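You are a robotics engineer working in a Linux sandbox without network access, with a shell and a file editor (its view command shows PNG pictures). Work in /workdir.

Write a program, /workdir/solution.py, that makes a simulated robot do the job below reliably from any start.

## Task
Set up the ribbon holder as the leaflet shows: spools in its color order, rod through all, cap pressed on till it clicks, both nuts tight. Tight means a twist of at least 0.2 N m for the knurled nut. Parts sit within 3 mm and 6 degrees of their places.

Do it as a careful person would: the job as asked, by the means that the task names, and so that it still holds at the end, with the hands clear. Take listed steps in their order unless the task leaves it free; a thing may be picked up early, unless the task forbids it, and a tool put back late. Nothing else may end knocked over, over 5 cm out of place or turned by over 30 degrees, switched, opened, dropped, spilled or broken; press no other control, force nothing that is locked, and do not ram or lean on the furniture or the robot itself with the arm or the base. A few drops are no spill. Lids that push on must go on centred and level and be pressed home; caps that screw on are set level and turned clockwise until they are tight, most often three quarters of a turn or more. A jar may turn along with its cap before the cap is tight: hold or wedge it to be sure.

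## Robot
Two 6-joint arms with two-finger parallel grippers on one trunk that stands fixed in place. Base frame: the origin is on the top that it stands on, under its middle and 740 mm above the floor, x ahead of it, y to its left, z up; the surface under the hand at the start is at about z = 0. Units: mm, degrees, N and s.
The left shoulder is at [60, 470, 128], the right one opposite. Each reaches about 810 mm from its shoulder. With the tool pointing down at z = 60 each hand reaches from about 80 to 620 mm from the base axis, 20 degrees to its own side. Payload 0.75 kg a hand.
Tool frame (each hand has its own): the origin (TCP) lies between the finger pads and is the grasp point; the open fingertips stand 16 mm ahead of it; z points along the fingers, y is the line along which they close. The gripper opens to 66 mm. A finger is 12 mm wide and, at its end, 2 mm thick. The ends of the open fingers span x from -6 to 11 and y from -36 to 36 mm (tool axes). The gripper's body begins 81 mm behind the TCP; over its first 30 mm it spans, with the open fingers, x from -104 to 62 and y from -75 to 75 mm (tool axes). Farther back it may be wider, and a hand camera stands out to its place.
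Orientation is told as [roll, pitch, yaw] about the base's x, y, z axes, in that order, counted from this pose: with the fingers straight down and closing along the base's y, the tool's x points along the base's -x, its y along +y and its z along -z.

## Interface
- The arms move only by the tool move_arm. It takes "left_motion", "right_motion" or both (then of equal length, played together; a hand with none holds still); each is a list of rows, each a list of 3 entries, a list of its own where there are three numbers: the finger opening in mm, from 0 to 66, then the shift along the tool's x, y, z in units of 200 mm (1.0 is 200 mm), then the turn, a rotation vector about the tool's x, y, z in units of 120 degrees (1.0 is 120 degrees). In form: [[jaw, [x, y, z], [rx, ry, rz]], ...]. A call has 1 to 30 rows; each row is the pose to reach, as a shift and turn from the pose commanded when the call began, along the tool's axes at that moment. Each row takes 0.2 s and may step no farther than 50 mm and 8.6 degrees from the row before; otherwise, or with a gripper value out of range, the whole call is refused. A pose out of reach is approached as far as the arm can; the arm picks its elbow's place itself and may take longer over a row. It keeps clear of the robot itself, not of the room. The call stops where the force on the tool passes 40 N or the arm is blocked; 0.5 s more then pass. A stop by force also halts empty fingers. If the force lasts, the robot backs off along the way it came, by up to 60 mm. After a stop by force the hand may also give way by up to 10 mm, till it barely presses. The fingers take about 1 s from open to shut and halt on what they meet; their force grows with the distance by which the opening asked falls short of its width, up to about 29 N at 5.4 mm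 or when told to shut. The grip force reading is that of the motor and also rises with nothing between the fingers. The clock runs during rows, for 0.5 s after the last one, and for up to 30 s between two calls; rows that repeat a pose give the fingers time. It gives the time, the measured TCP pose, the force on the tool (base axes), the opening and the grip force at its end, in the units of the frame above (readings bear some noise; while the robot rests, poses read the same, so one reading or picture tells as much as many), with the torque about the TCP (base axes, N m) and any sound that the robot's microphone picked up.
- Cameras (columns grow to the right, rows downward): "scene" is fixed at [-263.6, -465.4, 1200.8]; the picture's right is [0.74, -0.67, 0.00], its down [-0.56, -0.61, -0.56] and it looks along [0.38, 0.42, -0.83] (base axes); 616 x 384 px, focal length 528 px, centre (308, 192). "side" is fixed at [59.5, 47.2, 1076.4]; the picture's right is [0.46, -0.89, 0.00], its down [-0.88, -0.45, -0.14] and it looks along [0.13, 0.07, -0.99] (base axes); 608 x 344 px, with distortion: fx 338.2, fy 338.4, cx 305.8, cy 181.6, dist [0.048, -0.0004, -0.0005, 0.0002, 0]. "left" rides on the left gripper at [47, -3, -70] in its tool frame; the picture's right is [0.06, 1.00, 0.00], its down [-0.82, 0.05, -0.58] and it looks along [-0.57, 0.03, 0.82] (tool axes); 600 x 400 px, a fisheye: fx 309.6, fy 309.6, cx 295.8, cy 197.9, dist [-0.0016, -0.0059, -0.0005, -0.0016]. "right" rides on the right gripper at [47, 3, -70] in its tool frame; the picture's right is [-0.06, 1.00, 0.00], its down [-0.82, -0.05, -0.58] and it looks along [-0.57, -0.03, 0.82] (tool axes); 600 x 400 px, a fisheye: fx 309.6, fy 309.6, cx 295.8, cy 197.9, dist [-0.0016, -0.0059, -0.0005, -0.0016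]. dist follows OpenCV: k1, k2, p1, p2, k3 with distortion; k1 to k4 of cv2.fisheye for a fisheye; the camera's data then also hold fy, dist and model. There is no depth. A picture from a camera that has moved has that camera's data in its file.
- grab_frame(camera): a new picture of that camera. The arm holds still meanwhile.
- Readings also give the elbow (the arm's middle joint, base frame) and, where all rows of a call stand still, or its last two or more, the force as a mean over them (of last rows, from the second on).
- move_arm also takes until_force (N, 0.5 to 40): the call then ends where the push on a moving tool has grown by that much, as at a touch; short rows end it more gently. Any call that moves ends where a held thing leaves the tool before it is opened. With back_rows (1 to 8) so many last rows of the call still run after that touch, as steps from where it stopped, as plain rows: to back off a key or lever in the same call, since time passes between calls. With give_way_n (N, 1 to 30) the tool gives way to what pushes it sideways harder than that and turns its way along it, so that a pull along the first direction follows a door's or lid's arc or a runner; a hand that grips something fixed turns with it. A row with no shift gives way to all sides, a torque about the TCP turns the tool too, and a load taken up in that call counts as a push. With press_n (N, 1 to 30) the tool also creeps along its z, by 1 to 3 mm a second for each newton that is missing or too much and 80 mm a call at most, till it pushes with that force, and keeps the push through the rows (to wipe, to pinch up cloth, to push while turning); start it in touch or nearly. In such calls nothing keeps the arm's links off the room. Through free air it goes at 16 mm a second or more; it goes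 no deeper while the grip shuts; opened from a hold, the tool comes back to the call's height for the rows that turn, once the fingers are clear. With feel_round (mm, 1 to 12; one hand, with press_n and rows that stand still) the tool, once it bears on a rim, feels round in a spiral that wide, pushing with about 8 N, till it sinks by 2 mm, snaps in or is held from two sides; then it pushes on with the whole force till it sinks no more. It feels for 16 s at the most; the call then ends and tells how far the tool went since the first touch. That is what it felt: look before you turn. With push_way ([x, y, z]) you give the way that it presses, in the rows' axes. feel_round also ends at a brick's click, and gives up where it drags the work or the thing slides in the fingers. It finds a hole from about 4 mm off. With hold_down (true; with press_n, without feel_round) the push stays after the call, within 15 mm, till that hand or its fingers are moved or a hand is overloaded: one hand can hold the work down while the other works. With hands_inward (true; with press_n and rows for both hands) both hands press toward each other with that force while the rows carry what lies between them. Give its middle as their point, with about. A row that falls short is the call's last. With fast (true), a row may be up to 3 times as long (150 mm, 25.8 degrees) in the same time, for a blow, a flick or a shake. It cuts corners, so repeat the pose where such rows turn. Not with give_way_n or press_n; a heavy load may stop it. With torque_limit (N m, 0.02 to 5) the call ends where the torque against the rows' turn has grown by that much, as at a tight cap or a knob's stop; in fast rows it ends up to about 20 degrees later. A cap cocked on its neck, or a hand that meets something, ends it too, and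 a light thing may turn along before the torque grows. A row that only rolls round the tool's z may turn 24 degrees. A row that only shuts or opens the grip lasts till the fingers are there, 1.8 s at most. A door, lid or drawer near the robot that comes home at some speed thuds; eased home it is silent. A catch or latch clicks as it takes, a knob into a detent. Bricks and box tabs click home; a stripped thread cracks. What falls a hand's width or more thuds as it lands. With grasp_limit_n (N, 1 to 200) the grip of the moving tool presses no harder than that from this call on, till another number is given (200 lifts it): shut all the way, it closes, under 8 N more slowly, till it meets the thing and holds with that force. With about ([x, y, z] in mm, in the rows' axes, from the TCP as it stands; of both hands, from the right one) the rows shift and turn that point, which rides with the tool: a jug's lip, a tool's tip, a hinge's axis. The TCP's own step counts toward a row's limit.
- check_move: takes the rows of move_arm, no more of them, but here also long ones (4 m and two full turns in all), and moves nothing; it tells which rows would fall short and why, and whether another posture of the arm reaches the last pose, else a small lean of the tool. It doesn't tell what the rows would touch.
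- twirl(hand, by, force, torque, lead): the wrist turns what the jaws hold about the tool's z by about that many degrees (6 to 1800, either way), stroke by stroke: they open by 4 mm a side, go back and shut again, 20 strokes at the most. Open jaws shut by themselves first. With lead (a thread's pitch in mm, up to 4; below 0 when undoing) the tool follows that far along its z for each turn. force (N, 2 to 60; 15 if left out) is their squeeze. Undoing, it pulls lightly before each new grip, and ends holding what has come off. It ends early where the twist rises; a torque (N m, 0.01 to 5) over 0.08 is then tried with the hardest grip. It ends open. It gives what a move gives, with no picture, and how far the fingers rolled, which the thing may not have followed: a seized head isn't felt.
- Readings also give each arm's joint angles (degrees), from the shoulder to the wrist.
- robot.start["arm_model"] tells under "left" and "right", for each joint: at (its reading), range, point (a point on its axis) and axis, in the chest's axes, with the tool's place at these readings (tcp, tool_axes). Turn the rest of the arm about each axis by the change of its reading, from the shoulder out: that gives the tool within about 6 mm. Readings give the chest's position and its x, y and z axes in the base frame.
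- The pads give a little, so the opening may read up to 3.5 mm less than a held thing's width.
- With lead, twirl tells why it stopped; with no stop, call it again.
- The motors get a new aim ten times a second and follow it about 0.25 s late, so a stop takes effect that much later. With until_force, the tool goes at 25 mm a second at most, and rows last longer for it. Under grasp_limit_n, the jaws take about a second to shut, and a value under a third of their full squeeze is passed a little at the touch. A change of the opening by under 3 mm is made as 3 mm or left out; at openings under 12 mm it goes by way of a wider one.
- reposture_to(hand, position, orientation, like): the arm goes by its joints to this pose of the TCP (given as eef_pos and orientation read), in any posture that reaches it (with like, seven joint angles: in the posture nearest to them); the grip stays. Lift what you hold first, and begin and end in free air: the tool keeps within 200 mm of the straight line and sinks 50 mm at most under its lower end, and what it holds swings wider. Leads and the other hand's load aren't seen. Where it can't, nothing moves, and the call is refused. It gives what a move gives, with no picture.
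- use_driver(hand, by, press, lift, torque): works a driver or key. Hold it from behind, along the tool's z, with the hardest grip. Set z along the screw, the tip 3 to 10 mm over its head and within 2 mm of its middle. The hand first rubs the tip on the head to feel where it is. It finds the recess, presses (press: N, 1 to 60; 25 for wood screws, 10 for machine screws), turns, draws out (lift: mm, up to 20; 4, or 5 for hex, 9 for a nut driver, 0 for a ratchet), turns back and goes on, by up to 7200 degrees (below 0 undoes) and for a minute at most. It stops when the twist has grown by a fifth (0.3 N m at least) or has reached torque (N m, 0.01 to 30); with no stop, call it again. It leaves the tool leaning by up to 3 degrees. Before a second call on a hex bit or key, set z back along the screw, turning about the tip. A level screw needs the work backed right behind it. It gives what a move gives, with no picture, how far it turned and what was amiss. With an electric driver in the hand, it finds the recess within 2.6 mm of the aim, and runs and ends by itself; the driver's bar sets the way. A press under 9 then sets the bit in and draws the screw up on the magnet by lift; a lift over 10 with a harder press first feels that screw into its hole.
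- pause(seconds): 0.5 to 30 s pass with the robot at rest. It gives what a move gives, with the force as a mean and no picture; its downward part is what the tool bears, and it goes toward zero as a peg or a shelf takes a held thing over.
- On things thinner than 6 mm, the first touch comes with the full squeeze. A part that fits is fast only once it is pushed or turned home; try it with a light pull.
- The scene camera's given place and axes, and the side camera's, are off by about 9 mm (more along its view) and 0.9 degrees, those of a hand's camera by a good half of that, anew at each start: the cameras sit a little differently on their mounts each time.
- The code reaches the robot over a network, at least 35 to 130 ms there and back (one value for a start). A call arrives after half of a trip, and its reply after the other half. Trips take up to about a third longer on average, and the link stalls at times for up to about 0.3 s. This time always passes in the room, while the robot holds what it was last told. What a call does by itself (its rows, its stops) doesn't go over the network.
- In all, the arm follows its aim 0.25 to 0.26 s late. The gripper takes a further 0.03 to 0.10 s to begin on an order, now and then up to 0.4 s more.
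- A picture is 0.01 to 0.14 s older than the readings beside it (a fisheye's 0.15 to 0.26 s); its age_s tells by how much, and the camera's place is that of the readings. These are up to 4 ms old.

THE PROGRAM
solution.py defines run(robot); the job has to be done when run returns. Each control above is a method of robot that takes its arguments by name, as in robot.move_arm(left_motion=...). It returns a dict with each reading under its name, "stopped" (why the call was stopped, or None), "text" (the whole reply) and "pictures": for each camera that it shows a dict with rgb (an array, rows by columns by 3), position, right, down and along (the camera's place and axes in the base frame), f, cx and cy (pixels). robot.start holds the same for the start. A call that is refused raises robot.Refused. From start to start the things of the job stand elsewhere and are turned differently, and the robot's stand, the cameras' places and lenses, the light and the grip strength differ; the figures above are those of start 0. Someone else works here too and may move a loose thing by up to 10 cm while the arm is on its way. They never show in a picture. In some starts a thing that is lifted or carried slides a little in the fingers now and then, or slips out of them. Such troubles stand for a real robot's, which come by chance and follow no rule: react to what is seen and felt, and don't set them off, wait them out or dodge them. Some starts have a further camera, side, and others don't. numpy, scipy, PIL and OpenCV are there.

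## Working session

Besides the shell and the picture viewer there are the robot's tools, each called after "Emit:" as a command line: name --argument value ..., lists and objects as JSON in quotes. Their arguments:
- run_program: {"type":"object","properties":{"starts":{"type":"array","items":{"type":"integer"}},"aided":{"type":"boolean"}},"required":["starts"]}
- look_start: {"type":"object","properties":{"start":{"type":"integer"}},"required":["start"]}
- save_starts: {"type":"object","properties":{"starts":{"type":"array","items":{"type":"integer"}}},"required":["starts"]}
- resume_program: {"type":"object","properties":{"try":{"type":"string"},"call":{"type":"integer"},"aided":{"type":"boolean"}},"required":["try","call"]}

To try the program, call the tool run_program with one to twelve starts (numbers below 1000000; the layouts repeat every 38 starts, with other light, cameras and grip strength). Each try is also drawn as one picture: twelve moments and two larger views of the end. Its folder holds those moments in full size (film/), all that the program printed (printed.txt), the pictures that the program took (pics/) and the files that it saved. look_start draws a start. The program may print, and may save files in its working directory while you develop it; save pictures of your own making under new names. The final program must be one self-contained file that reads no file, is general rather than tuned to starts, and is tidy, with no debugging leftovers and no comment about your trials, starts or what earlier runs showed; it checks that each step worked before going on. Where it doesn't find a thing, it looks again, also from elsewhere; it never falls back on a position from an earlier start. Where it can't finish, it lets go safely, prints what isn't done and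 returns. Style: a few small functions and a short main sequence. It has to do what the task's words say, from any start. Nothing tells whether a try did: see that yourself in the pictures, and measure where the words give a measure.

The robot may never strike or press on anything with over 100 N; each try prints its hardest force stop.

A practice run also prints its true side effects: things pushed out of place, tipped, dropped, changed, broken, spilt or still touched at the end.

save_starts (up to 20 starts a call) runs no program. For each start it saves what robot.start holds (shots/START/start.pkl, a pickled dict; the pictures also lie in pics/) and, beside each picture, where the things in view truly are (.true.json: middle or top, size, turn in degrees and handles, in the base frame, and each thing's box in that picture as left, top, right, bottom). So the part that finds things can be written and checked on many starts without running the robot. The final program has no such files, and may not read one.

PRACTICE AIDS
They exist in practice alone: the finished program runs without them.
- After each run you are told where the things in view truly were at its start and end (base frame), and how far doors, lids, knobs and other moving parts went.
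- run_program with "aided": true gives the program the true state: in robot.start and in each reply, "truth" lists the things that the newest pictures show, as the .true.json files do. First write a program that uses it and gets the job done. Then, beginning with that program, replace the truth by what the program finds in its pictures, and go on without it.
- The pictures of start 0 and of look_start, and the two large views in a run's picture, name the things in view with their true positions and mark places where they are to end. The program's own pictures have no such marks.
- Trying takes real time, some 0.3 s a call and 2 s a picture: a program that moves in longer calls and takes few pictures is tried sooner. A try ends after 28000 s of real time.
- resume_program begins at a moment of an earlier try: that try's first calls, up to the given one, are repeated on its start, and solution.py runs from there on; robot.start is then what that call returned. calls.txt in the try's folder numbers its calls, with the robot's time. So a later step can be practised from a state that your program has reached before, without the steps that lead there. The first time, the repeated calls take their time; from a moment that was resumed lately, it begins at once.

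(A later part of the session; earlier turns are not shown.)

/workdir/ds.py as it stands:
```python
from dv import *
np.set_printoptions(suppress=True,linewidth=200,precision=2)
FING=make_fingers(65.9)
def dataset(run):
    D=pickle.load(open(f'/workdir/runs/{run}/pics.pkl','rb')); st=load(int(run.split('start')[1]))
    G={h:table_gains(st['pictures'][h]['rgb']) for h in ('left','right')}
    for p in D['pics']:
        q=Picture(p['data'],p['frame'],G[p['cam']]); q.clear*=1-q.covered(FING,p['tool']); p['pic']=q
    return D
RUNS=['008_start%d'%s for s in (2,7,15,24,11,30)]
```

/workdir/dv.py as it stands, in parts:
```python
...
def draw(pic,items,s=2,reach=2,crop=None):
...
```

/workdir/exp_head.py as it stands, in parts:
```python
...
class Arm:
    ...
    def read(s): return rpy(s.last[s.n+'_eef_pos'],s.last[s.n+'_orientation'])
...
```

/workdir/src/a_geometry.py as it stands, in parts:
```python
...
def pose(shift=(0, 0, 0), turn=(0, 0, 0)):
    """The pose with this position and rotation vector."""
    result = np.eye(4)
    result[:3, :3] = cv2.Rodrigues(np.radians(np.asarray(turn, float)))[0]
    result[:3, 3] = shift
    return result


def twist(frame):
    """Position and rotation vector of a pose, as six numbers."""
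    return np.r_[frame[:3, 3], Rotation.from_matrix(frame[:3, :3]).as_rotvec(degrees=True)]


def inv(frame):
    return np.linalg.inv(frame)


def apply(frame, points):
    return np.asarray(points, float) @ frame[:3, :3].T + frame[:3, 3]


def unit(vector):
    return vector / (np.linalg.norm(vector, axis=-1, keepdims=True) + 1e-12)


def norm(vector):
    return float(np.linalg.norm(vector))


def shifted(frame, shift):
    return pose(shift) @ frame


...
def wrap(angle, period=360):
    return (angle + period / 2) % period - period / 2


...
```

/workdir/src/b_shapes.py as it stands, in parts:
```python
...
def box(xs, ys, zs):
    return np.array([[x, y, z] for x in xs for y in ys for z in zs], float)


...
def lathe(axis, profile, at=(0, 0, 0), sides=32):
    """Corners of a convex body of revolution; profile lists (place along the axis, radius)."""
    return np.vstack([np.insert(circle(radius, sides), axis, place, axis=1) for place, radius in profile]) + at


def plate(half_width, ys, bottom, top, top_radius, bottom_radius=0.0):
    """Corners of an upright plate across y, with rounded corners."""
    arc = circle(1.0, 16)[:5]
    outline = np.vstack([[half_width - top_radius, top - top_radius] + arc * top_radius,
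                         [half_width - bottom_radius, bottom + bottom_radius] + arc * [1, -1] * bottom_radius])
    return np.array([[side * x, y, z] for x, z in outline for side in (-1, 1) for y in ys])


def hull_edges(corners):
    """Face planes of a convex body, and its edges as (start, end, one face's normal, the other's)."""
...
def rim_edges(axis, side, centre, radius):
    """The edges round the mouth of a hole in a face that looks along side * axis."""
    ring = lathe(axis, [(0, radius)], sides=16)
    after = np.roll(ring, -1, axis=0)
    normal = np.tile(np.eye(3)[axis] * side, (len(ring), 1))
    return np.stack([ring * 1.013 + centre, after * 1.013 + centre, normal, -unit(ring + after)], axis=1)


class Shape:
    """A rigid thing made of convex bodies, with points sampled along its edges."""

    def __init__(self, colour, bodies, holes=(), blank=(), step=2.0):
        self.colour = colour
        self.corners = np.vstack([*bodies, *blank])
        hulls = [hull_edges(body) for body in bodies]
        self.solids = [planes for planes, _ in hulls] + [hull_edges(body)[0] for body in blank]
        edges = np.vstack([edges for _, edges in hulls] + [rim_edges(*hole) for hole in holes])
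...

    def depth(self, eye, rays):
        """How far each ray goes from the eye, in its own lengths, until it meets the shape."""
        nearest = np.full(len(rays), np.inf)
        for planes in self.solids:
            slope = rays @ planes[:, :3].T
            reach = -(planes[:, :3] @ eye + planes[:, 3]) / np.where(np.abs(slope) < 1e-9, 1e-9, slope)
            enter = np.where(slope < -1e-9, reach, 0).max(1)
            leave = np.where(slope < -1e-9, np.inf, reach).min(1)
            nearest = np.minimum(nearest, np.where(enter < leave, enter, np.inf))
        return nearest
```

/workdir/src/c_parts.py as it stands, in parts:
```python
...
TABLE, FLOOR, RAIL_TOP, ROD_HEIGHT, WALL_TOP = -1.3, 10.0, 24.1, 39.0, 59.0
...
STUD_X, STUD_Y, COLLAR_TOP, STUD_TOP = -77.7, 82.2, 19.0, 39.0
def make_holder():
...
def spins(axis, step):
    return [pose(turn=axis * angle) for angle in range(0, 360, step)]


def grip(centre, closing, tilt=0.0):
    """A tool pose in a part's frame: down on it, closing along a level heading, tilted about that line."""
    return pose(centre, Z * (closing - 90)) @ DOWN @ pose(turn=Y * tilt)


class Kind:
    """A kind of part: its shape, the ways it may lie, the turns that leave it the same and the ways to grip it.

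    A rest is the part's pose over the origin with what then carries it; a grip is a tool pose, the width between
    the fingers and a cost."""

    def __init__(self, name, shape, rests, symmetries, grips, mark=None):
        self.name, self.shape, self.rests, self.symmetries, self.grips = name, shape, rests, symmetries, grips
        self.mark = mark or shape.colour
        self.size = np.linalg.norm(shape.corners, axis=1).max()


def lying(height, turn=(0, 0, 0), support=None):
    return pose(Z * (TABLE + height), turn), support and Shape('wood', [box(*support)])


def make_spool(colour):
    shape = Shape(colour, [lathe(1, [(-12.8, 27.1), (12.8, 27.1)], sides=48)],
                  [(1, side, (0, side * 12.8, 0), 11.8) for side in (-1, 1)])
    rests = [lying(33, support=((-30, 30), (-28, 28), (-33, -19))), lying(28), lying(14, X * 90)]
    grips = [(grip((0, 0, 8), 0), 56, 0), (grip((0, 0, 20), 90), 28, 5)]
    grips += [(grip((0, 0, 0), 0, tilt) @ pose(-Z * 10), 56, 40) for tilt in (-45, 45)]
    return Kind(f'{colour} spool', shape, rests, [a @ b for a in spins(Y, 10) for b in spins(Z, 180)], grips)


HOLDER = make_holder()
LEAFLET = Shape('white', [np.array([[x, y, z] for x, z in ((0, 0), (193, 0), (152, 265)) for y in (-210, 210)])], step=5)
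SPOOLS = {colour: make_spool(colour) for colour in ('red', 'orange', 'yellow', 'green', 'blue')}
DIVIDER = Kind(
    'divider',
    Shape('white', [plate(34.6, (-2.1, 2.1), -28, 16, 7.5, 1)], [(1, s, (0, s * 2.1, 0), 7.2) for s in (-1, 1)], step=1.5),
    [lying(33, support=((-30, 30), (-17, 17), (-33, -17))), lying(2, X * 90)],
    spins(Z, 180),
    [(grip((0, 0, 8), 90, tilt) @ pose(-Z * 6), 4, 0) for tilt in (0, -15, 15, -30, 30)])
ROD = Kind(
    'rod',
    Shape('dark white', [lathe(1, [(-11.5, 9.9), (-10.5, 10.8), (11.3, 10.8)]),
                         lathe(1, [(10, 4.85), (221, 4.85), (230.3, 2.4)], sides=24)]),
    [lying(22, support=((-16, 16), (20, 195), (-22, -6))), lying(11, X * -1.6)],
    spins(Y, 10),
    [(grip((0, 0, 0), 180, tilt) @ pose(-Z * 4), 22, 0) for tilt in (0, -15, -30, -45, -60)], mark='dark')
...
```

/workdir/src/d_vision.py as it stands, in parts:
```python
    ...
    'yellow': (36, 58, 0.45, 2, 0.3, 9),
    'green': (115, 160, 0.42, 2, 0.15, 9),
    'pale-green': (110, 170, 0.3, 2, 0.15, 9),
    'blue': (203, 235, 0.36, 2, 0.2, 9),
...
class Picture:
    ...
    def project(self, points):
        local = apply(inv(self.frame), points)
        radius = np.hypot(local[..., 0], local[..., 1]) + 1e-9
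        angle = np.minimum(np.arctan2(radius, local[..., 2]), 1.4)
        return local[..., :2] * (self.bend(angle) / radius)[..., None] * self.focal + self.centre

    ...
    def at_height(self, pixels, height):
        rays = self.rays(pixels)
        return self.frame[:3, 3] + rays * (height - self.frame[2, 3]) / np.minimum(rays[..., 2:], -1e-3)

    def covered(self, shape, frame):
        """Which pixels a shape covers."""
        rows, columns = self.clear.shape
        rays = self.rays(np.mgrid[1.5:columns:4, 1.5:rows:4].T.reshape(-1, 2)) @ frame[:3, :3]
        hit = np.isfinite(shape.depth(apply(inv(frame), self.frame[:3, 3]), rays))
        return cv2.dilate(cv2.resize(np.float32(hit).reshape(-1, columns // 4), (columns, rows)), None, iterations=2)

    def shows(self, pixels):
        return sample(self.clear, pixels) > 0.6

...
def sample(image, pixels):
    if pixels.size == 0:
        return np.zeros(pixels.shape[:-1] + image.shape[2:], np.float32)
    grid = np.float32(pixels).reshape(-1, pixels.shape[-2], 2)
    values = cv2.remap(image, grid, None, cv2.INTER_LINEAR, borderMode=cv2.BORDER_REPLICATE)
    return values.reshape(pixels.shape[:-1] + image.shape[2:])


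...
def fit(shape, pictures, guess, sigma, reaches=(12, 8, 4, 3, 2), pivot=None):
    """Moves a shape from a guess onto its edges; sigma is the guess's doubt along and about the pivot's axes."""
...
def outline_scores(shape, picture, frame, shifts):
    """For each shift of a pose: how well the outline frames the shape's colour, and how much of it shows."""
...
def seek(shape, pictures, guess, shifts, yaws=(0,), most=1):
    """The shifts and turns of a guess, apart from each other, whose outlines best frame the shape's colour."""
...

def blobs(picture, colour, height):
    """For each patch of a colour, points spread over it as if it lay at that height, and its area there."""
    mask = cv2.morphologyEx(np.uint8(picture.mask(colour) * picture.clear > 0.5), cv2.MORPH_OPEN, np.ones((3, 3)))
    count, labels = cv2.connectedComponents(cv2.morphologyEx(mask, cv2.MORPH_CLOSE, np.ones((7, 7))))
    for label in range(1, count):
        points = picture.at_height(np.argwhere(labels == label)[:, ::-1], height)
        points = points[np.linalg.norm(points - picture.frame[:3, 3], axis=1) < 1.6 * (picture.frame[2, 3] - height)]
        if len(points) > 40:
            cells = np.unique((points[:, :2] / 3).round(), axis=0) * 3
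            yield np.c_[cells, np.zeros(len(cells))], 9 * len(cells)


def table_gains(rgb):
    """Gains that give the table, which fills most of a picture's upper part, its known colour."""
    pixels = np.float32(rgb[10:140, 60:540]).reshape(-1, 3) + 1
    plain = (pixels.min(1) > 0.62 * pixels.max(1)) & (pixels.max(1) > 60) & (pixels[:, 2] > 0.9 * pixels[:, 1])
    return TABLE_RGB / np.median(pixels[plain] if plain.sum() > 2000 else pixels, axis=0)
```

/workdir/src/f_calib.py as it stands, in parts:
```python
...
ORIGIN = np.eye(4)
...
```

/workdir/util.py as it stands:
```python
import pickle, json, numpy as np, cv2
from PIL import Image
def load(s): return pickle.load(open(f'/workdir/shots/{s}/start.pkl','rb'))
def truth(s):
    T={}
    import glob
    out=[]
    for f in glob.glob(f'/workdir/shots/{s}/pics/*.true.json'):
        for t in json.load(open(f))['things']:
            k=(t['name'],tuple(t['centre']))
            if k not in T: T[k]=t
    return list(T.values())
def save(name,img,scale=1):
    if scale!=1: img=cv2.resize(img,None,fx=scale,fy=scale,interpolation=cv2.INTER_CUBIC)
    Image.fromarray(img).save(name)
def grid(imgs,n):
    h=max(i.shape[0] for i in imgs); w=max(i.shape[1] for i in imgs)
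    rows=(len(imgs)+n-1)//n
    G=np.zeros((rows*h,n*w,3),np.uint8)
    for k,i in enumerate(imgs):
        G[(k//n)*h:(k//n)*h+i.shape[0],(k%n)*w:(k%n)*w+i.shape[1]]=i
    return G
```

```bash
cd /workdir && python - <<'EOF'
s=open('src/d_vision.py').read()
s=s.replace("'green': (115, 160, 0.42, 2, 0.15, 9),\n    'pale-green': (110, 170, 0.3, 2, 0.15, 9),","'green': (112, 165, 0.36, 2, 0.15, 9),")
s=s.replace("    'red':","    'table': (150, 260, -1, 0.22, 0.5, 9),\n    'red':")
a=s.index('def blobs'); b=s.index('def table_gains')
s=s[:a]+'''def blobs(picture, colour, height):
    """For each patch of a colour, the 3 mm cells that it would cover if it lay at that height."""
    mask = cv2.morphologyEx(np.uint8(picture.mask(colour) * picture.clear > 0.5), cv2.MORPH_OPEN, np.ones((3, 3)))
    count, labels = cv2.connectedComponents(cv2.morphologyEx(mask, cv2.MORPH_CLOSE, np.ones((7, 7))))
    for label in range(1, count):
        points = picture.at_height(np.argwhere(labels == label)[:, ::-1], height)
        points = points[picture.slant(points) < 52]
        if len(points) > 40:
            cells = np.unique((points[:, :2] / 3).round(), axis=0) * 3
            yield np.c_[cells, np.zeros(len(cells))]


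def contrast(shape, pictures, frame):
    """How well a shape's outline frames its colour in the pictures, up to 1."""
    framed, shown = sum(np.ravel(outline_scores(shape, picture, frame, np.zeros((1, 3)))) for picture in pictures)
    return framed / max(shown, 0.5)


def refit(kind, pictures, guess, doubt=5.0):
    """Fits a resting part anew; returns its pose and a score up to 1."""
    pictures = [picture for picture in pictures if picture.slant(guess[:3, 3]) < 60
                and picture.shows(picture.project(apply(guess, kind.shape.points[::5]))).mean() > 0.4]
    if not pictures:
        return guess, 0.0
    nearest = min(norm(picture.frame[:3, 3] - guess[:3, 3]) for picture in pictures)
    reaches = [reach for reach in (30, 20, 12, 8, 6) if reach < 600 * doubt / nearest] + [4, 3, 2]
    found = fit(kind.shape, pictures, guess, (doubt, doubt, 1, 0.3, 0.3, 8), reaches, pose(guess[:3, 3]))
    return found.frame, found.share * contrast(kind.shape, pictures, found.frame)


def sightings(kind, pictures, ground):
    """Where the pictures may show a resting part, as (score, pose, support), the best first."""
    found = []
    for rank, (rest, support) in enumerate(kind.rests):
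        patches = [(picture.slant(cells.mean(0)), picture, cells) for picture in pictures
                   for cells in blobs(picture, kind.mark, rest[2, 3] + TABLE) if kind.area[0] < 9 * len(cells) < kind.area[1]]
        tried = []
        for _, picture, cells in sorted(patches, key=lambda patch: patch[0]):
            middle = cells.mean(0)
            if ground(middle) is None or any(norm(middle - other) < 10 for other in tried):
                continue
            tried.append(middle)
            shifts = (cells - middle)[::1 + len(cells) // 300]
            for guess in seek(kind.shape, [picture], shifted(rest, middle + Z * ground(middle)), shifts, kind.yaws, 4):
                if contrast(kind.shape, [picture], guess) > 0.2:
                    frame, score = refit(kind, pictures, guess)
                    found.append((score * (0.85 if rank else 1), frame, support))
    best = []
    for each in sorted(found, key=lambda each: -each[0]):
        if each[0] > 0.1 and all(gap((kind.shape, each[1]), (kind.shape, other[1])) > 0 for other in best):
            best.append(each)
    return best


'''+s[b:]
s=s.replace('''    def covered(self''','''    def slant(self, points):
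        """The angle from the vertical at which the camera sees points."""
        return np.degrees(np.arccos(unit(self.frame[:3, 3] - points)[..., 2]))

    def covered(self''')
open('src/d_vision.py','w').write(s)

s=open('src/b_shapes.py').read()
a=s.index('class Shape'); b=s.index('    def depth')
s=s[:a]+'''def along_edges(edges, step):
    """Points spread along edges, and the edge of each."""
    counts = np.maximum(1, np.linalg.norm(edges[:, 1] - edges[:, 0], axis=1) / step).astype(int)
    part = np.concatenate([(np.arange(n) + 0.5) / n for n in counts])[:, None]
    index = np.repeat(np.arange(len(edges)), counts)
    return edges[index, 0] + part * (edges[index, 1] - edges[index, 0]), index


class Shape:
    """A rigid thing of convex bodies, with points along its edges; those of blank bodies are not looked for."""

    def __init__(self, colour, bodies, holes=(), blank=(), step=2.0):
        self.colour = colour
        self.solids, outlines = zip(*[hull_edges(body) for body in (*bodies, *blank)])
        self.corners = np.vstack([*bodies, *blank])
        self.skin = np.vstack([self.corners, along_edges(np.vstack(outlines), 4)[0]])
        self.bounds = self.corners.min(0), self.corners.max(0)
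        edges = np.vstack([*outlines[:len(bodies)], *(rim_edges(*hole) for hole in holes)])
        points, index = along_edges(edges, step)
        start, end, first, second = edges[index].transpose(1, 0, 2)
        of_hole, aside = index >= len(edges) - 16 * len(holes), 0.3 * unit(first - second)
        keep = of_hole | (np.minimum(self.distances(points + aside), self.distances(points - aside)) > -0.01)
        self.points, self.tangents = points[keep], unit(end - start)[keep]
        self.faces, self.of_hole = np.stack([first, second], axis=1)[keep], of_hole[keep]
        self.sharp = (self.faces[:, 0] * self.faces[:, 1]).sum(1) < 0.8

    def distances(self, points):
        """How far points are outside the shape, at least."""
        return np.min([(points @ planes[:, :3].T + planes[:, 3]).max(1) for planes in self.solids], axis=0)

'''+s[b:]+'''

def gap(first, second, enough=15.0):
    """The least distance between two things, each a shape and its pose; below zero if they overlap."""
    least = enough
    for (shape, frame), (other, other_frame) in ((first, second), (second, first)):
        points = apply(inv(other_frame) @ frame, shape.skin)
        points = points[((points > other.bounds[0] - enough) & (points < other.bounds[1] + enough)).all(1)]
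        least = min(least, other.distances(points).min(initial=enough))
    return least
'''
open('src/b_shapes.py','w').write(s)

s=open('src/c_parts.py').read()
a=s.index('class Kind')
s=s[:a]+'''class Kind:
    """A kind of part.

    rests: ways to lie, each a pose over the ground with what then carries the part
    yaws, area, mark: the headings to try, and the size and colour of the patch that gives it away
    symmetries: turns that leave it the same
    grips: tool poses in its frame, each with the width between the fingers and a cost"""

    def __init__(self, name, shape, rests, yaws, area, symmetries, grips, mark=None):
        self.name, self.shape, self.rests, self.yaws, self.area = name, shape, rests, yaws, area
        self.symmetries, self.grips, self.mark = symmetries, grips, mark or shape.colour


def lying(height, turn=(0, 0, 0), support=None):
    return pose(Z * height, turn), support and Shape('wood', [box(*support)])


def make_spool(colour):
    shape = Shape(colour, [lathe(1, [(-12.8, 27.1), (12.8, 27.1)], sides=48)],
                  [(1, side, (0, side * 12.8, 0), 11.8) for side in (-1, 1)])
    rests = [lying(33, support=((-30, 30), (-28, 28), (-33, -19))), lying(28), lying(14, X * 90)]
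    grips = [(grip((0, 0, 0), 0, tilt) @ pose((-3, 0, -8)), 56, abs(tilt)) for tilt in (0, -45, 45)]
    grips += [(grip((0, 0, 20), 90) @ pose(-X * 3), 28, 30)]
    return Kind(f'{colour} spool', shape, rests, range(0, 180, 12), (500, 4500),
                [a @ b for a in spins(Y, 10) for b in spins(Z, 180)], grips)


HOLDER = make_holder()
LEAFLET = Shape('white', [np.array([[x, y, z] for x, z in ((0, 0), (193, 0), (152, 265)) for y in (-210, 210)])], step=5)
SPOOLS = {colour: make_spool(colour) for colour in ('red', 'orange', 'yellow', 'green', 'blue')}
DIVIDER = Kind(
    'divider',
    Shape('white', [plate(34.6, (-2.1, 2.1), -28, 16, 7.5, 1)], [(1, s, (0, s * 2.1, 0), 7.2) for s in (-1, 1)], step=1.5),
    [lying(33, support=((-30, 30), (-17, 17), (-33, -17))), lying(2, X * 90)], range(0, 180, 6), (150, 9000),
    spins(Z, 180),
    [(grip((0, 0, 8), 90, tilt) @ pose((-3, 0, -6)), 4, 0) for tilt in (0, -15, 15, -30, 30)])
ROD = Kind(
    'rod',
    Shape('dark white', [lathe(1, [(-11.5, 9.9), (-10.5, 10.8), (11.3, 10.8)]),
                         lathe(1, [(10, 4.85), (221, 4.85), (230.3, 2.4)], sides=24)]),
    [lying(22, support=((-16, 16), (20, 195), (-22, 2))), lying(11, X * -1.6)], range(0, 360, 3), (250, 1200),
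    spins(Y, 10),
    [(grip((0, 0, 0), 180, tilt) @ pose((-3, 0, -4)), 22, 0) for tilt in (0, -15, -30, -45, -60)], mark='dark')
CAP = Kind(
    'cap',
    Shape('dark', [lathe(1, [(-11.7, 11.3), (9.8, 11.3), (11.7, 9.8)])], [(1, -1, (0, -11.7, 0), 5.5)], step=1),
    [lying(11), lying(12, X * -90)], range(-90, 90, 15), (250, 1200),
    spins(Y, 10),
    [(grip((0, 0, 0), closing, tilt) @ pose((-3, 0, -8)), 22, cost)
     for closing, cost in ((180, 0), (0, 40)) for tilt in (0, -20, 20, -45, 45)])
BAR = Kind(
    'guide bar',
    Shape('pink', [box((-9, 9), (-97.1, 97.1), (-5.4, 5.4))],
          [(2, side, (0, end * STUD_Y, side * 5.4), 3.55) for side in (-1, 1) for end in (-1, 1)]),
    [lying(5.5), lying(9, Y * 90)], range(0, 180, 3), (1000, 6500),
    [a @ b for a in spins(Y, 180) for b in spins(Z, 180)],
    [(grip((0, along, -2.5), 180, tilt) @ pose(-Z * (16 + abs(tilt) / 8)), 18, abs(along - 20) / 4)
     for along in (20, 0, 45, -25, -50) for tilt in (0, -15, 15, -30, 30)])
NUT = Kind(
    'nut',
    Shape('brass', [lathe(2, [(-4.3, 13.25), (4.3, 13.25)])], [(2, 1, (0, 0, 4.3), 3.1)],
          blank=[lathe(2, [(-8.7, 6), (-4, 6)], sides=8)], step=1),
    [lying(8.7)], [0], (250, 1200),
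    spins(Z, 15),
    [(grip((0, 0, -5), 90, tilt) @ pose(-Z * (16 + abs(tilt) / 8)), 26.5, tilt * 5) for tilt in (0, 20, 40)])
'''
open('src/c_parts.py','w').write(s)
EOF
cat > t24.py <<'EOF'
from ds import *
import time
def find_leaflet(pictures,base):
    guess=base@pose((495,80,TABLE)); shifts=np.array([[x,y,0] for x in range(-45,46,5) for y in range(-240,241,10)])
    g=seek(LEAFLET,pictures,guess,shifts,np.arange(-9,10,3))[0]
    return fit(LEAFLET,pictures,g,(10,15,1,.3,1,3),(12,8,4,3))
for r in RUNS[:int(sys.argv[1])]:
    D=dataset(r)
    def ground(p):
        x,y,_=apply(inv(D['base']['left']),p)
        if not(-20<x<660 and -450<y<680): return None
        return FLOOR if HOLDER.distances(np.array([[p[0],p[1],5]]))[0]<0 else TABLE
    ps=[p['pic'] for p in D['pics'] if p['tag']=='survey']
    f=find_leaflet([p['pic'] for p in D['pics'] if p['tag']=='survey' and p['tool'][0,3]>-30],D['base']['left'])
    for p in ps: p.clear*=1-p.covered(LEAFLET,f.frame); p.hiding=[(HOLDER,ORIGIN)]
    print(r)
    for kind in (DIVIDER,*SPOOLS.values(),ROD,CAP,BAR,NUT):
        t0=time.time(); S=sightings(kind,ps,ground)
        T=[t for t in D['truth'] if t['name'].split()[-1]==kind.name.split()[-1]]
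        txt=''
        for s,f,sup in S[:6 if kind is DIVIDER else 3]:
            c=apply(f,(0,109,0) if kind is ROD else (0,0,0))
            d=min([norm(apply(D['base'][h],t['centre'])[:2]-c[:2]) for t in T for h in('left','right')]+[999])
            txt+=' | %s %.2f z%.0f%s'%('OK' if d<25 else '--',s,f[2,3],'S' if sup else '')
        print('  %-12s %.1fs'%(kind.name,time.time()-t0),txt)
EOF
python t24.py 6
```

```text
008_start2
  divider      6.1s  | OK 0.60 z33S | OK 0.38 z33S | OK 0.37 z33S | OK 0.36 z33S | -- 0.16 z1 | -- 0.13 z32S
  red spool    0.3s  | OK 0.54 z31S
  orange spool 0.3s  | OK 0.51 z31S
  yellow spool 0.5s  | OK 0.40 z31S
  green spool  0.3s  | OK 0.21 z31S
  blue spool   0.4s  | OK 0.48 z30S
  rod          7.5s  | OK 0.30 z21S | -- 0.16 z8 | -- 0.13 z8
  cap          1.9s  | OK 0.67 z10 | -- 0.23 z10
  guide bar    5.6s  | OK 0.58 z4
  nut          0.2s  | OK 0.65 z7 | OK 0.65 z7
008_start7
  divider      7.1s  | OK 0.49 z32S | OK 0.30 z32S | OK 0.26 z33S | OK 0.23 z33S | OK 0.15 z1 | -- 0.12 z1
  red spool    0.5s  | OK 0.36 z31S
  orange spool 0.8s  | OK 0.41 z32S
  yellow spool 0.5s  | OK 0.22 z31S
  green spool  0.2s  | OK 0.29 z31S
  blue spool   0.3s  | OK 0.30 z32S
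  rod          8.3s  | OK 0.38 z20S | -- 0.10 z7
  cap          1.9s  | OK 0.68 z10 | -- 0.27 z16
  guide bar    4.2s  | OK 0.73 z4
  nut          0.2s  | OK 0.53 z7 | OK 0.52 z7
008_start15
  divider      9.0s  | OK 0.56 z32S | OK 0.49 z31S | OK 0.37 z32S | OK 0.32 z31S | -- 0.19 z1 | -- 0.14 z27S
  red spool    0.3s  | OK 0.54 z31S
  orange spool 0.8s  | OK 0.47 z32S
  yellow spool 0.5s  | OK 0.40 z30S
  green spool  0.2s  | OK 0.31 z31S
  blue spool   0.3s  | OK 0.32 z31S
  rod          8.1s  | OK 0.39 z19S | -- 0.15 z6
  cap          1.8s  | OK 0.67 z9 | -- 0.43 z17
  guide bar    3.4s  | OK 0.96 z3
  nut          0.1s  | OK 0.75 z8
008_start24
  divider      7.3s  | OK 0.43 z35S | OK 0.41 z33S | OK 0.33 z32S | OK 0.31 z32S | -- 0.13 z29S | -- 0.12 z27S
  red spool    0.6s  | OK 0.42 z31S
  orange spool 0.3s  | OK 0.34 z32S
  yellow spool 0.5s  | OK 0.35 z31S
  green spool  0.4s  | OK 0.25 z31S
  blue spool   0.2s  | OK 0.27 z31S
  rod          8.4s  | OK 0.34 z20S | -- 0.14 z6
  cap          2.0s  | OK 0.59 z9 | -- 0.44 z16
  guide bar    3.3s  | OK 0.89 z4
  nut          0.1s  | OK 0.59 z7 | OK 0.55 z7
008_start11
  divider      6.4s  | OK 0.58 z32S | OK 0.46 z32S | OK 0.45 z32S | OK 0.43 z32S | -- 0.23 z32S
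  red spool    0.3s  | OK 0.50 z32S
  orange spool 1.2s  | OK 0.45 z33S
  yellow spool 0.4s  | OK 0.33 z31S
  green spool  0.4s  | OK 0.31 z32S
  blue spool   0.2s  | OK 0.30 z32S
  rod          7.8s  | OK 0.58 z22S
  cap          1.3s  | OK 0.60 z10 | -- 0.24 z10
  guide bar    4.7s  | OK 0.82 z4
  nut          0.2s  | OK 0.61 z7 | OK 0.52 z7
008_start30
  divider      7.1s  | OK 0.41 z32S | OK 0.41 z32S | OK 0.35 z32S | OK 0.24 z36S | -- 0.14 z31S | -- 0.12 z1
  red spool    0.3s  | OK 0.30 z28
  orange spool 0.7s  | OK 0.35 z31S
  yellow spool 0.7s  | OK 0.36 z31S
  green spool  0.7s 
  blue spool   0.7s  | OK 0.31 z30S
  rod          6.6s  | OK 0.43 z20S | -- 0.14 z7
  cap          1.8s  | OK 0.57 z11 | -- 0.43 z19
  guide bar    1.7s  | OK 0.82 z4
  nut          0.2s  | OK 0.66 z7 | OK 0.42 z8
```

```bash
cd /workdir && cat > t25.py <<'EOF'
from ds import *
ims=[]
D=dataset(RUNS[5])
for p in [p['pic'] for p in D['pics'] if p['tag']=='survey' and p['cam']=='right']:
    im=np.uint8(np.clip(p.rgb*170,0,255))[:200]
    m=np.uint8(255*np.dstack([p.mask('table')*.4,p.mask('green'),p.clear*.3]))[:200]
    ims+=[im,m]
save('v/a.png',grid(ims,2),1)
EOF
python t25.py
```

```text
(no output)
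```

View /workdir/v/a.png

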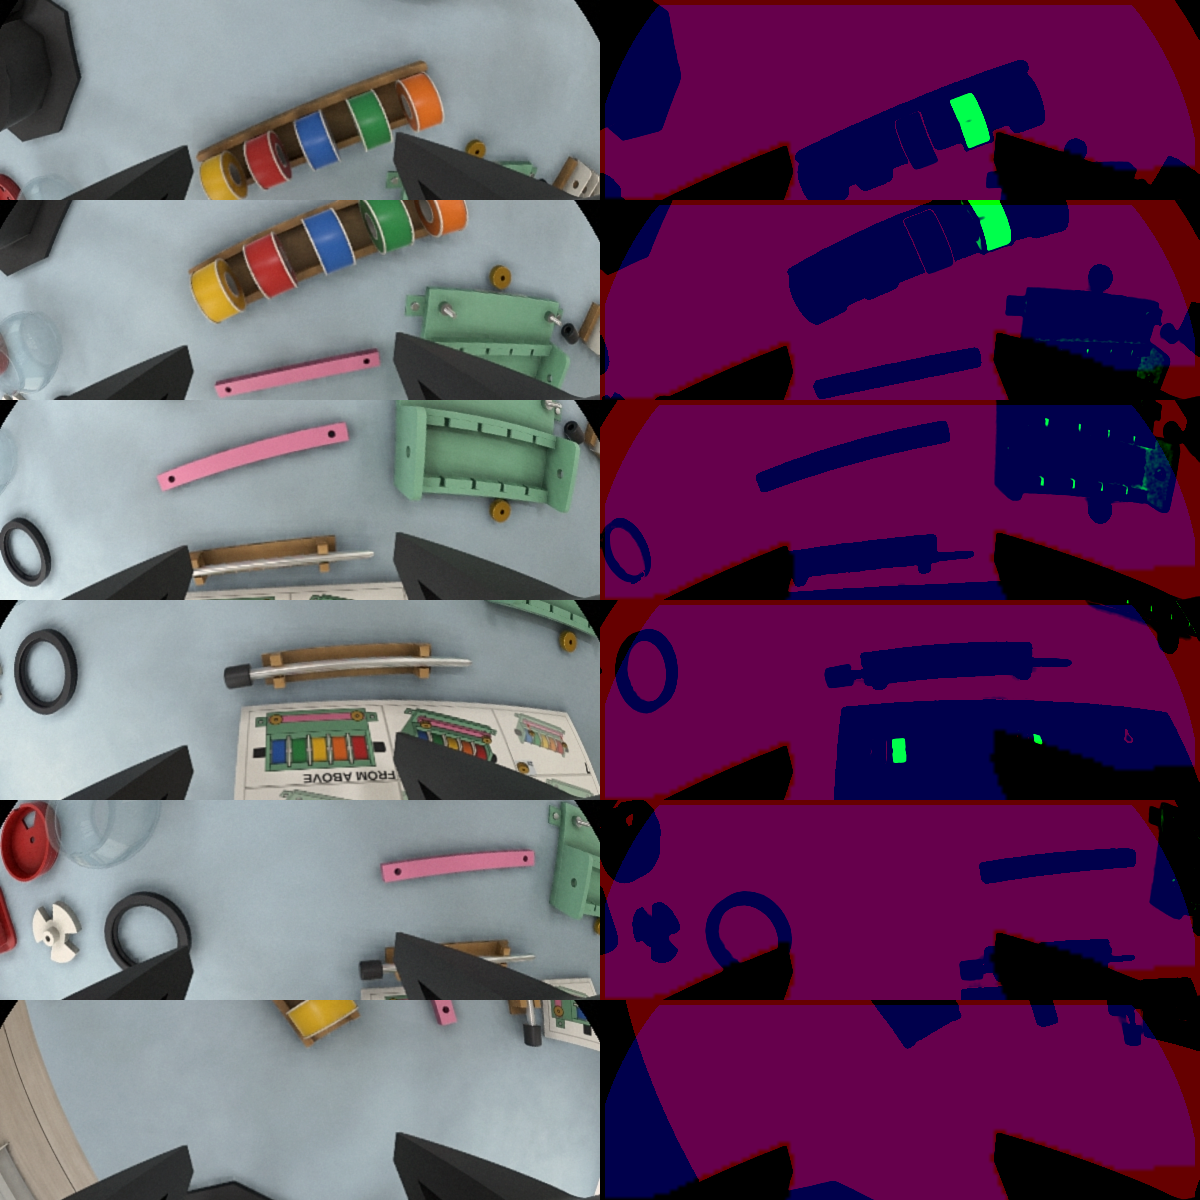

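```bash
cd /workdir && cat > t25.py <<'EOF'
from ds import *
D=dataset(RUNS[5])
ps=[p['pic'] for p in D['pics'] if p['tag']=='survey']
k=SPOOLS['green']
for p in ps:
    for c in blobs(p,'green',32):
        if 500<9*len(c)<4500:
            m=c.mean(0); g=seek(k.shape,[p],pose(m+Z*32),c-m,k.yaws)[0]
            f,s=refit(k,ps,g)
            print(9*len(c),twist(g),contrast(k.shape,[p],g),twist(f),s,[round(contrast(k.shape,[q],f),2) for q in ps])
            if s>0.02: F=f
ims=[]
for p in ps:
    c=p.project(F[:3,3])
    if p.shows(c[None])[0] and p.slant(F[:3,3])<60:
        im=draw(p,[(k.shape,F)],5,crop=(max(0,c[0]-45),max(0,c[1]-45),c[0]+45,c[1]+45)); ims.append(im)
        for side in (-1,1): print(sample(p.hsv,p.project(apply(F,[[0,side*13,20]]))))
save('v/a.png',grid(ims,4),1)
EOF
python t25.py
```

```text
1863 [-174. -159.   32.    0.    0.  120.] 0.3697565793991089 [-172.99 -158.55   31.9    -0.     -0.    120.1 ] 0.01166242564641273 [np.float64(0.38), np.float64(-0.11), np.float64(0.0), np.float64(0.0), np.float64(0.0), np.float64(0.0), np.float64(0.0), np.float64(0.0), np.float64(0.08), np.float64(-0.0), np.float64(0.0), np.float64(0.0), np.float64(0.0), np.float64(0.0)]
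963 [-156. -183.   32.    0.    0.   84.] 0.3163039932648341 [-152.34 -187.56   32.08   -0.     -0.     83.34] 0.0021698840505589177 [np.float64(0.08), np.float64(0.28), np.float64(0.0), np.float64(0.0), np.float64(0.0), np.float64(0.0), np.float64(0.0), np.float64(0.0), np.float64(-0.07), np.float64(-0.09), np.float64(0.0), np.float64(0.0), np.float64(0.0), np.float64(0.0)]
1620 [-168. -159.   32.    0.    0.   24.] 0.7420100569725037 [-166.56 -158.73   32.23   -0.02   -0.     20.55] 0.20738754485838817 [np.float64(0.24), np.float64(0.18), np.float64(0.0), np.float64(0.0), np.float64(0.0), np.float64(0.0), np.float64(0.0), np.float64(0.0), np.float64(0.8), np.float64(0.52), np.float64(0.0), np.float64(0.0), np.float64(0.0), np.float64(0.0)]
1233 [-165. -135.   32.    0.    0.  108.] 0.33916687965393066 [-163.55 -139.83   31.85   -0.      0.    111.01] 0.02104025105596633 [np.float64(0.16), np.float64(0.14), np.float64(0.0), np.float64(0.0), np.float64(0.0), np.float64(0.0), np.float64(0.0), np.float64(0.0), np.float64(0.34), np.float64(0.11), np.float64(0.0), np.float64(0.0), np.float64(0.0), np.float64(0.0)]
567 [ 228. -309.   32.    0.    0.  168.] 0.29100531339645386 [ 227.86 -308.34   31.97    0.      0.    169.86] 0.003305536099537815 [np.float64(0.0), np.float64(0.0), np.float64(0.0), np.float64(0.0), np.float64(0.0), np.float64(0.0), np.float64(0.0), np.float64(0.0), np.float64(0.06), np.float64(0.03), np.float64(0.21), np.float64(0.02), np.float64(0.03), np.float64(0.0)]
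[[93.36  0.15  0.78]]
[[117.1    0.48   0.41]]
[[76.68  0.17  0.9 ]]
[[120.33   0.49   0.46]]
[[191.6    0.05   0.43]]
[[39.39  0.29  0.49]]
[[188.71   0.09   0.69]]
[[56.89  0.15  0.96]]
```

View /workdir/v/a.png

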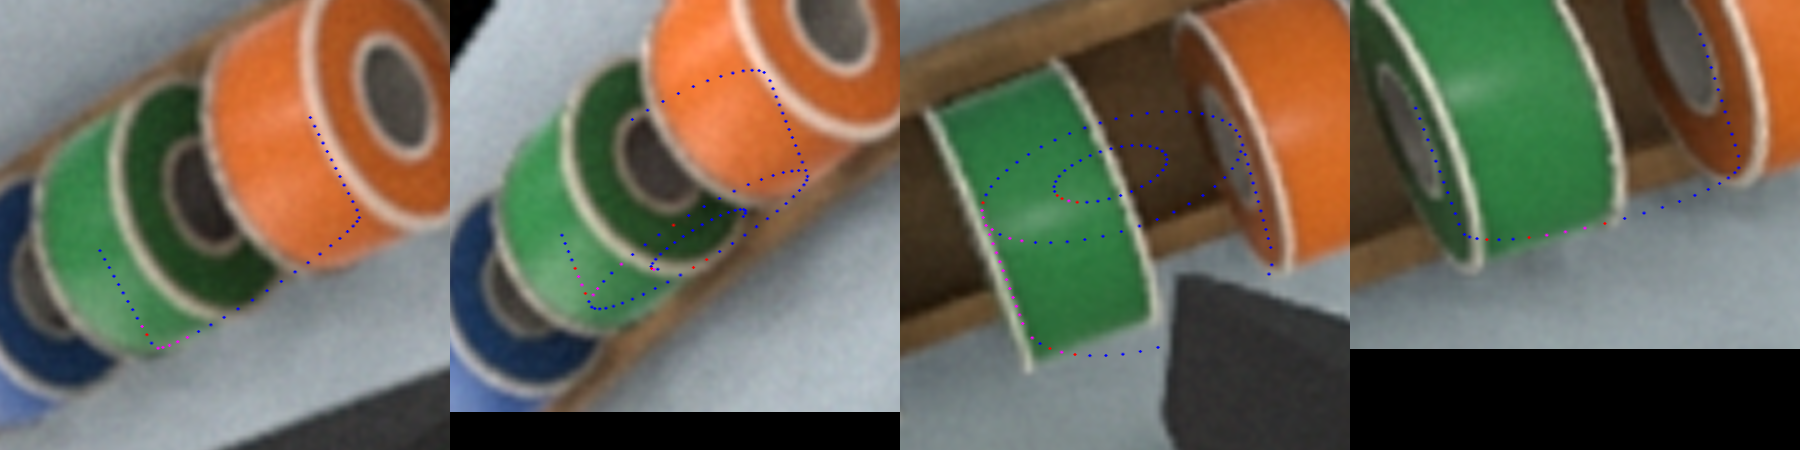

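```bash
cd /workdir && python - <<'EOF'
s=open('src/d_vision.py').read()
s=s.replace('''    pictures = [picture for picture in pictures if picture.slant(guess[:3, 3]) < 60
                and picture.shows(picture.project(apply(guess, kind.shape.points[::5]))).mean() > 0.4]
''','''    points = apply(guess, kind.shape.points[::5])
    pictures = [picture for picture in pictures if picture.shows(picture.project(points)).mean() > 0.4]
    pictures = sorted(pictures, key=lambda picture: picture.slant(points.mean(0)))[:2]
''')
s=s.replace("patches = [(picture.slant(cells.mean(0)), picture, cells) for picture in pictures","patches = [(picture.slant(cells.mean(0)), picture, cells) for picture in pictures")
open('src/d_vision.py','w').write(s)
EOF
python t24.py 6 | grep -v -e bar -e nut -e orange -e blue
```

```text
008_start2
  divider      4.2s  | OK 0.61 z33S | OK 0.60 z33S | OK 0.57 z33S | OK 0.56 z33S | -- 0.16 z1 | -- 0.15 z32S
  red spool    0.2s  | OK 0.53 z32S
  yellow spool 0.5s  | OK 0.43 z31S
  green spool  0.3s  | OK 0.21 z31S
  rod          6.6s  | OK 0.31 z20S | -- 0.18 z20S | -- 0.11 z9
  cap          1.1s  | OK 0.66 z10 | -- 0.32 z10
008_start7
  divider      4.5s  | OK 0.49 z32S | OK 0.49 z32S | OK 0.46 z32S | OK 0.45 z32S | -- 0.26 z32S | -- 0.15 z1
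  red spool    0.4s  | OK 0.43 z32S
  yellow spool 0.5s  | OK 0.23 z31S
  green spool  0.2s  | OK 0.42 z31S
  rod          7.2s  | OK 0.51 z21S | -- 0.15 z20S
  cap          1.1s  | OK 0.64 z10 | -- 0.24 z10
008_start15
  divider      5.0s  | OK 0.68 z32S | OK 0.65 z31S | OK 0.64 z32S | OK 0.57 z31S | -- 0.19 z1 | -- 0.14 z32S
  red spool    0.2s  | OK 0.53 z31S
  yellow spool 0.4s  | OK 0.39 z31S
  green spool  0.1s  | OK 0.53 z31S
  rod          6.4s  | OK 0.52 z19S | -- 0.12 z9
  cap          1.0s  | OK 0.70 z9 | -- 0.28 z11 | -- 0.11 z10
008_start24
  divider      4.6s  | OK 0.44 z32S | OK 0.43 z35S | OK 0.34 z32S | OK 0.31 z32S | -- 0.18 z32S | -- 0.17 z1
  red spool    0.4s  | OK 0.71 z31S
  yellow spool 0.4s  | OK 0.35 z31S
  green spool  0.4s  | OK 0.25 z31S
  rod          6.7s  | OK 0.54 z20S | -- 0.17 z9
  cap          1.1s  | OK 0.64 z9 | -- 0.29 z9
008_start11
  divider      4.3s  | OK 0.63 z33S | OK 0.52 z32S | OK 0.49 z32S | OK 0.47 z31S | -- 0.23 z32S | -- 0.11 z32S
  red spool    0.3s  | OK 0.48 z32S
  yellow spool 0.4s  | OK 0.33 z31S
  green spool  0.3s  | OK 0.49 z32S
  rod          6.8s  | OK 0.68 z22S
  cap          0.9s  | OK 0.59 z10 | -- 0.24 z10 | -- 0.13 z10
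008_start30
  divider      4.2s  | OK 0.60 z33S | OK 0.48 z33S | OK 0.47 z34S | OK 0.34 z34S | -- 0.20 z1 | -- 0.15 z32S
  red spool    0.2s  | OK 0.49 z27
  yellow spool 0.5s  | OK 0.54 z32S
  green spool  0.5s 
  rod          5.1s  | OK 0.60 z20S | -- 0.20 z20S
  cap          0.8s  | OK 0.72 z10 | -- 0.23 z10
```

```bash
cd /workdir && cat > t25.py <<'EOF'
from ds import *
D=dataset(RUNS[5])
ps=[p['pic'] for p in D['pics'] if p['tag']=='survey']
k=SPOOLS['green']
for i,p in enumerate(ps):
    for c in blobs(p,'green',32):
        if 500<9*len(c)<4500:
            m=c.mean(0); gs=seek(k.shape,[p],pose(m+Z*32),c-m,k.yaws,4)
            for g in gs:
                f,s=refit(k,ps,g)
                print(i,m,p.slant(m),9*len(c),twist(g),contrast(k.shape,[p],g),s)
EOF
python t25.py
```

```text
0 [-164.71 -169.42    0.  ] 39.58739877953798 1863 [-174. -159.   32.    0.    0.  120.] 0.3697565793991089 0.0037627321568252715
0 [-164.71 -169.42    0.  ] 39.58739877953798 1863 [-150. -186.   32.    0.    0.  108.] 0.2139386683702469 -0.0007733576253733851
1 [-153.62 -161.75    0.  ] 42.21386750907374 963 [-156. -183.   32.    0.    0.   84.] 0.3163039932648341 -0.0023894233472016918
8 [-166.3  -155.75    0.  ] 22.82255445342926 1620 [-168. -159.   32.    0.    0.   24.] 0.7420100569725037 0.4188941598966204
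8 [-166.3  -155.75    0.  ] 22.82255445342926 1620 [-144. -141.   32.    0.    0.   36.] 0.3280251207559005 0.023083615683367836
9 [-162.18 -150.74    0.  ] 15.651178038892276 1233 [-165. -135.   32.    0.    0.  108.] 0.33916687965393066 0.024063396058642324
9 [-162.18 -150.74    0.  ] 15.651178038892276 1233 [-159. -162.   32.    0.    0.   96.] 0.3297199010848999 0.04311536270451833
10 [ 210.95 -311.57    0.  ] 41.48450016320594 567 [ 228. -309.   32.    0.    0.  168.] 0.29100531339645386 0.023238929526179276
```

```bash
cd /workdir && cat > t27.py <<'EOF'
from dv import *
job=('spool divider','small ribbon spool','spool rod','guide bar','rod cap','knurled nut','divider block','rod rest','spool cradle','leaflet')
for s in range(38):
    T=truth(s); g=lambda n:[t for t in T if t['name']==n]
    H=[t for t in T if 'holder' in t['name'] or 'dispenser' in t['name']]
    rod=g('spool rod'); o=[t for t in T if t['name'] not in job and t not in H]
    txt=''
    if rod:
        r=rod[0]; a=np.radians(r['yaw']+90); d=np.array([np.cos(a),np.sin(a)]); d*=-np.sign(d[1]); head=np.array(r['centre'][:2])+d*109
        near=min(o,key=lambda t:norm(np.array(t['centre'][:2])-head)-max(t['size'][:2])/2)
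        txt='head %4.0f %4.0f yaw %3.0f near %s %.0f top %.0f'%(*head,wrap(r['yaw'],180),near['name'],norm(np.array(near['centre'][:2])-head)-max(near['size'][:2])/2,near['foot_top_z'][1])
    c=lambda n:' '.join('%.0f,%.0f'%tuple(t['centre'][:2]) for t in g(n))
    print(s,txt,'| H',*[t['centre'][:2] for t in H[:1]],'bar',c('guide bar'),'cap',c('rod cap'),'nuts',c('knurled nut'),'blk',c('divider block'),'cr',c('spool cradle'))
EOF
python t27.py
```

```text
Traceback (most recent call last):
  File "/workdir/t27.py", line 10, in <module>
    near=min(o,key=lambda t:norm(np.array(t['centre'][:2])-head)-max(t['size'][:2])/2)
ValueError: min() iterable argument is empty
```

```bash
cd /workdir && sed -i "s/near=min(o,key/near=min(o+[dict(name='-',centre=[0,-2000,0],size=[0,0,0],foot_top_z=[0,0])],key/" t27.py && python t27.py
```

```text
0 head  396 -268 yaw  22 near - 1777 top 0 | H bar 436,134 cap 309,354 nuts 468,377 303,461 blk 183,323 cr 148,-83
1 head  369 -241 yaw   9 near globe collar 205 top 15 | H bar 434,89 cap 364,335 nuts 126,225 211,119 blk  cr 
2 head  373 -323 yaw  -5 near - 1718 top 0 | H bar 420,71 cap 447,261 nuts 474,390 288,389 blk  cr 
3 head  338 -270 yaw  -6 near globe 173 top 90 | H bar 415,139 cap 360,342 nuts 426,310 393,433 blk  cr 
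4 head  443 -296 yaw  -3 near - 1761 top 0 | H bar 450,72 cap 254,276 nuts 436,256 579,384 blk  cr 
5 head  472 -235 yaw   6 near - 1827 top 0 | H bar 423,141 cap 409,308 nuts 512,366 409,442 blk  cr 317,-244
6 head  438 -212 yaw   2 near - 1841 top 0 | H bar 432,138 cap 330,288 nuts 443,351 230,51 blk  cr 318,-193
7 head  355 -257 yaw  -8 near - 1779 top 0 | H bar 447,149 cap 377,344 nuts 406,410 360,470 blk  cr 251,-212
8 head  434 -341 yaw  14 near globe collar 101 top 15 | H bar 429,186 cap 357,310 nuts 241,383 512,314 blk  cr 
9 head  408 -218 yaw  -3 near - 1828 top 0 | H bar 197,60 cap 427,322 nuts 224,191 434,240 blk 223,297 cr 
10 head  450 -299 yaw  -2 near - 1760 top 0 | H bar 423,43 cap 472,247 nuts 231,102 215,-21 blk  cr 349,-217
11 head  370 -252 yaw -10 near globe collar 96 top 15 | H bar 427,346 cap 357,366 nuts 428,177 450,576 blk  cr 
12 head  352 -260 yaw -29 near - 1775 top 0 | H bar 471,146 cap 374,245 nuts 420,143 307,420 blk 183,214 cr 189,-183
13 head  343 -210 yaw -19 near globe 233 top 90 | H bar 405,155 cap 480,275 nuts 437,360 153,173 blk  cr 
14 head  368 -361 yaw -11 near - 1680 top 0 | H bar 436,74 cap 338,344 nuts 565,318 423,439 blk  cr 238,-231
15 head  428 -234 yaw  -1 near - 1817 top 0 | H bar 586,322 cap 474,246 nuts 35,241 124,124 blk  cr 
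16 head  415 -347 yaw  -7 near - 1704 top 0 | H bar 411,59 cap 369,255 nuts 125,243 538,381 blk  cr 295,-221
17 head  413 -267 yaw  -9 near - 1782 top 0 | H bar 447,171 cap 374,266 nuts 456,371 169,237 blk 283,336 cr 307,-173
18 head  428 -272 yaw  -4 near - 1781 top 0 | H bar 431,93 cap 482,276 nuts 571,358 406,248 blk 211,236 cr 312,-201
19 head  430 -184 yaw  -7 near - 1866 top 0 | H bar 388,233 cap 466,296 nuts 223,184 202,7 blk  cr 306,-225
20 head  445 -218 yaw   9 near globe collar 174 top 15 | H bar 407,138 cap 431,356 nuts 217,198 479,351 blk  cr 
21 head  412 -309 yaw  -7 near globe collar 131 top 15 | H bar 291,-187 cap 417,294 nuts 138,254 293,-18 blk  cr 
22 head  389 -334 yaw  -9 near - 1711 top 0 | H bar 452,204 cap 395,285 nuts 206,47 584,299 blk  cr 258,-146
23 head  401 -330 yaw  28 near - 1717 top 0 | H bar 124,120 cap 453,311 nuts 151,203 225,286 blk  cr 164,-83
24 head  450 -299 yaw  -5 near - 1760 top 0 | H bar 370,-67 cap 460,204 nuts 310,421 267,329 blk  cr 
25 head  427 -290 yaw  -3 near - 1763 top 0 | H bar 437,81 cap 269,273 nuts 555,404 171,134 blk  cr 297,-228
26 head  357 -340 yaw -14 near - 1698 top 0 | H bar 507,385 cap 313,235 nuts 435,183 476,266 blk 216,268 cr 145,-127
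27 head  351 -280 yaw  -9 near globe 169 top 90 | H bar 436,179 cap 294,323 nuts 318,271 339,365 blk  cr 
28 head  469 -334 yaw   1 near - 1731 top 0 | H bar 433,46 cap 373,304 nuts 556,353 88,157 blk 281,367 cr 178,-80
29 head  449 -288 yaw   6 near - 1770 top 0 | H bar 197,1 cap 446,233 nuts 266,283 402,467 blk  cr 338,-143
30 head  471 -244 yaw   3 near - 1818 top 0 | H bar 350,-137 cap 293,254 nuts 411,145 230,101 blk 290,357 cr 200,-100
31 head  389 -331 yaw   0 near - 1714 top 0 | H bar 435,25 cap 369,273 nuts 141,220 383,433 blk 285,365 cr 292,-166
32 head  377 -316 yaw -13 near - 1726 top 0 | H bar 435,41 cap 339,311 nuts 487,407 264,309 blk 189,203 cr 262,-213
33 head  415 -244 yaw   1 near - 1804 top 0 | H bar 437,156 cap 368,249 nuts 496,269 449,342 blk  cr 298,-198
34 head  435 -193 yaw   2 near - 1859 top 0 | H bar 318,-224 cap 302,268 nuts 398,246 319,327 blk  cr 172,-151
35 head  373 -312 yaw -25 near - 1729 top 0 | H bar 310,-34 cap 229,263 nuts 425,73 427,355 blk  cr 268,-242
36 head  316 -315 yaw -18 near - 1715 top 0 | H bar 457,1 cap 388,345 nuts 369,431 217,101 blk 191,245 cr 155,-127
37 head  396 -261 yaw  26 near globe collar 181 top 15 | H bar 423,82 cap 318,243 nuts 420,371 363,421 blk  cr 
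```

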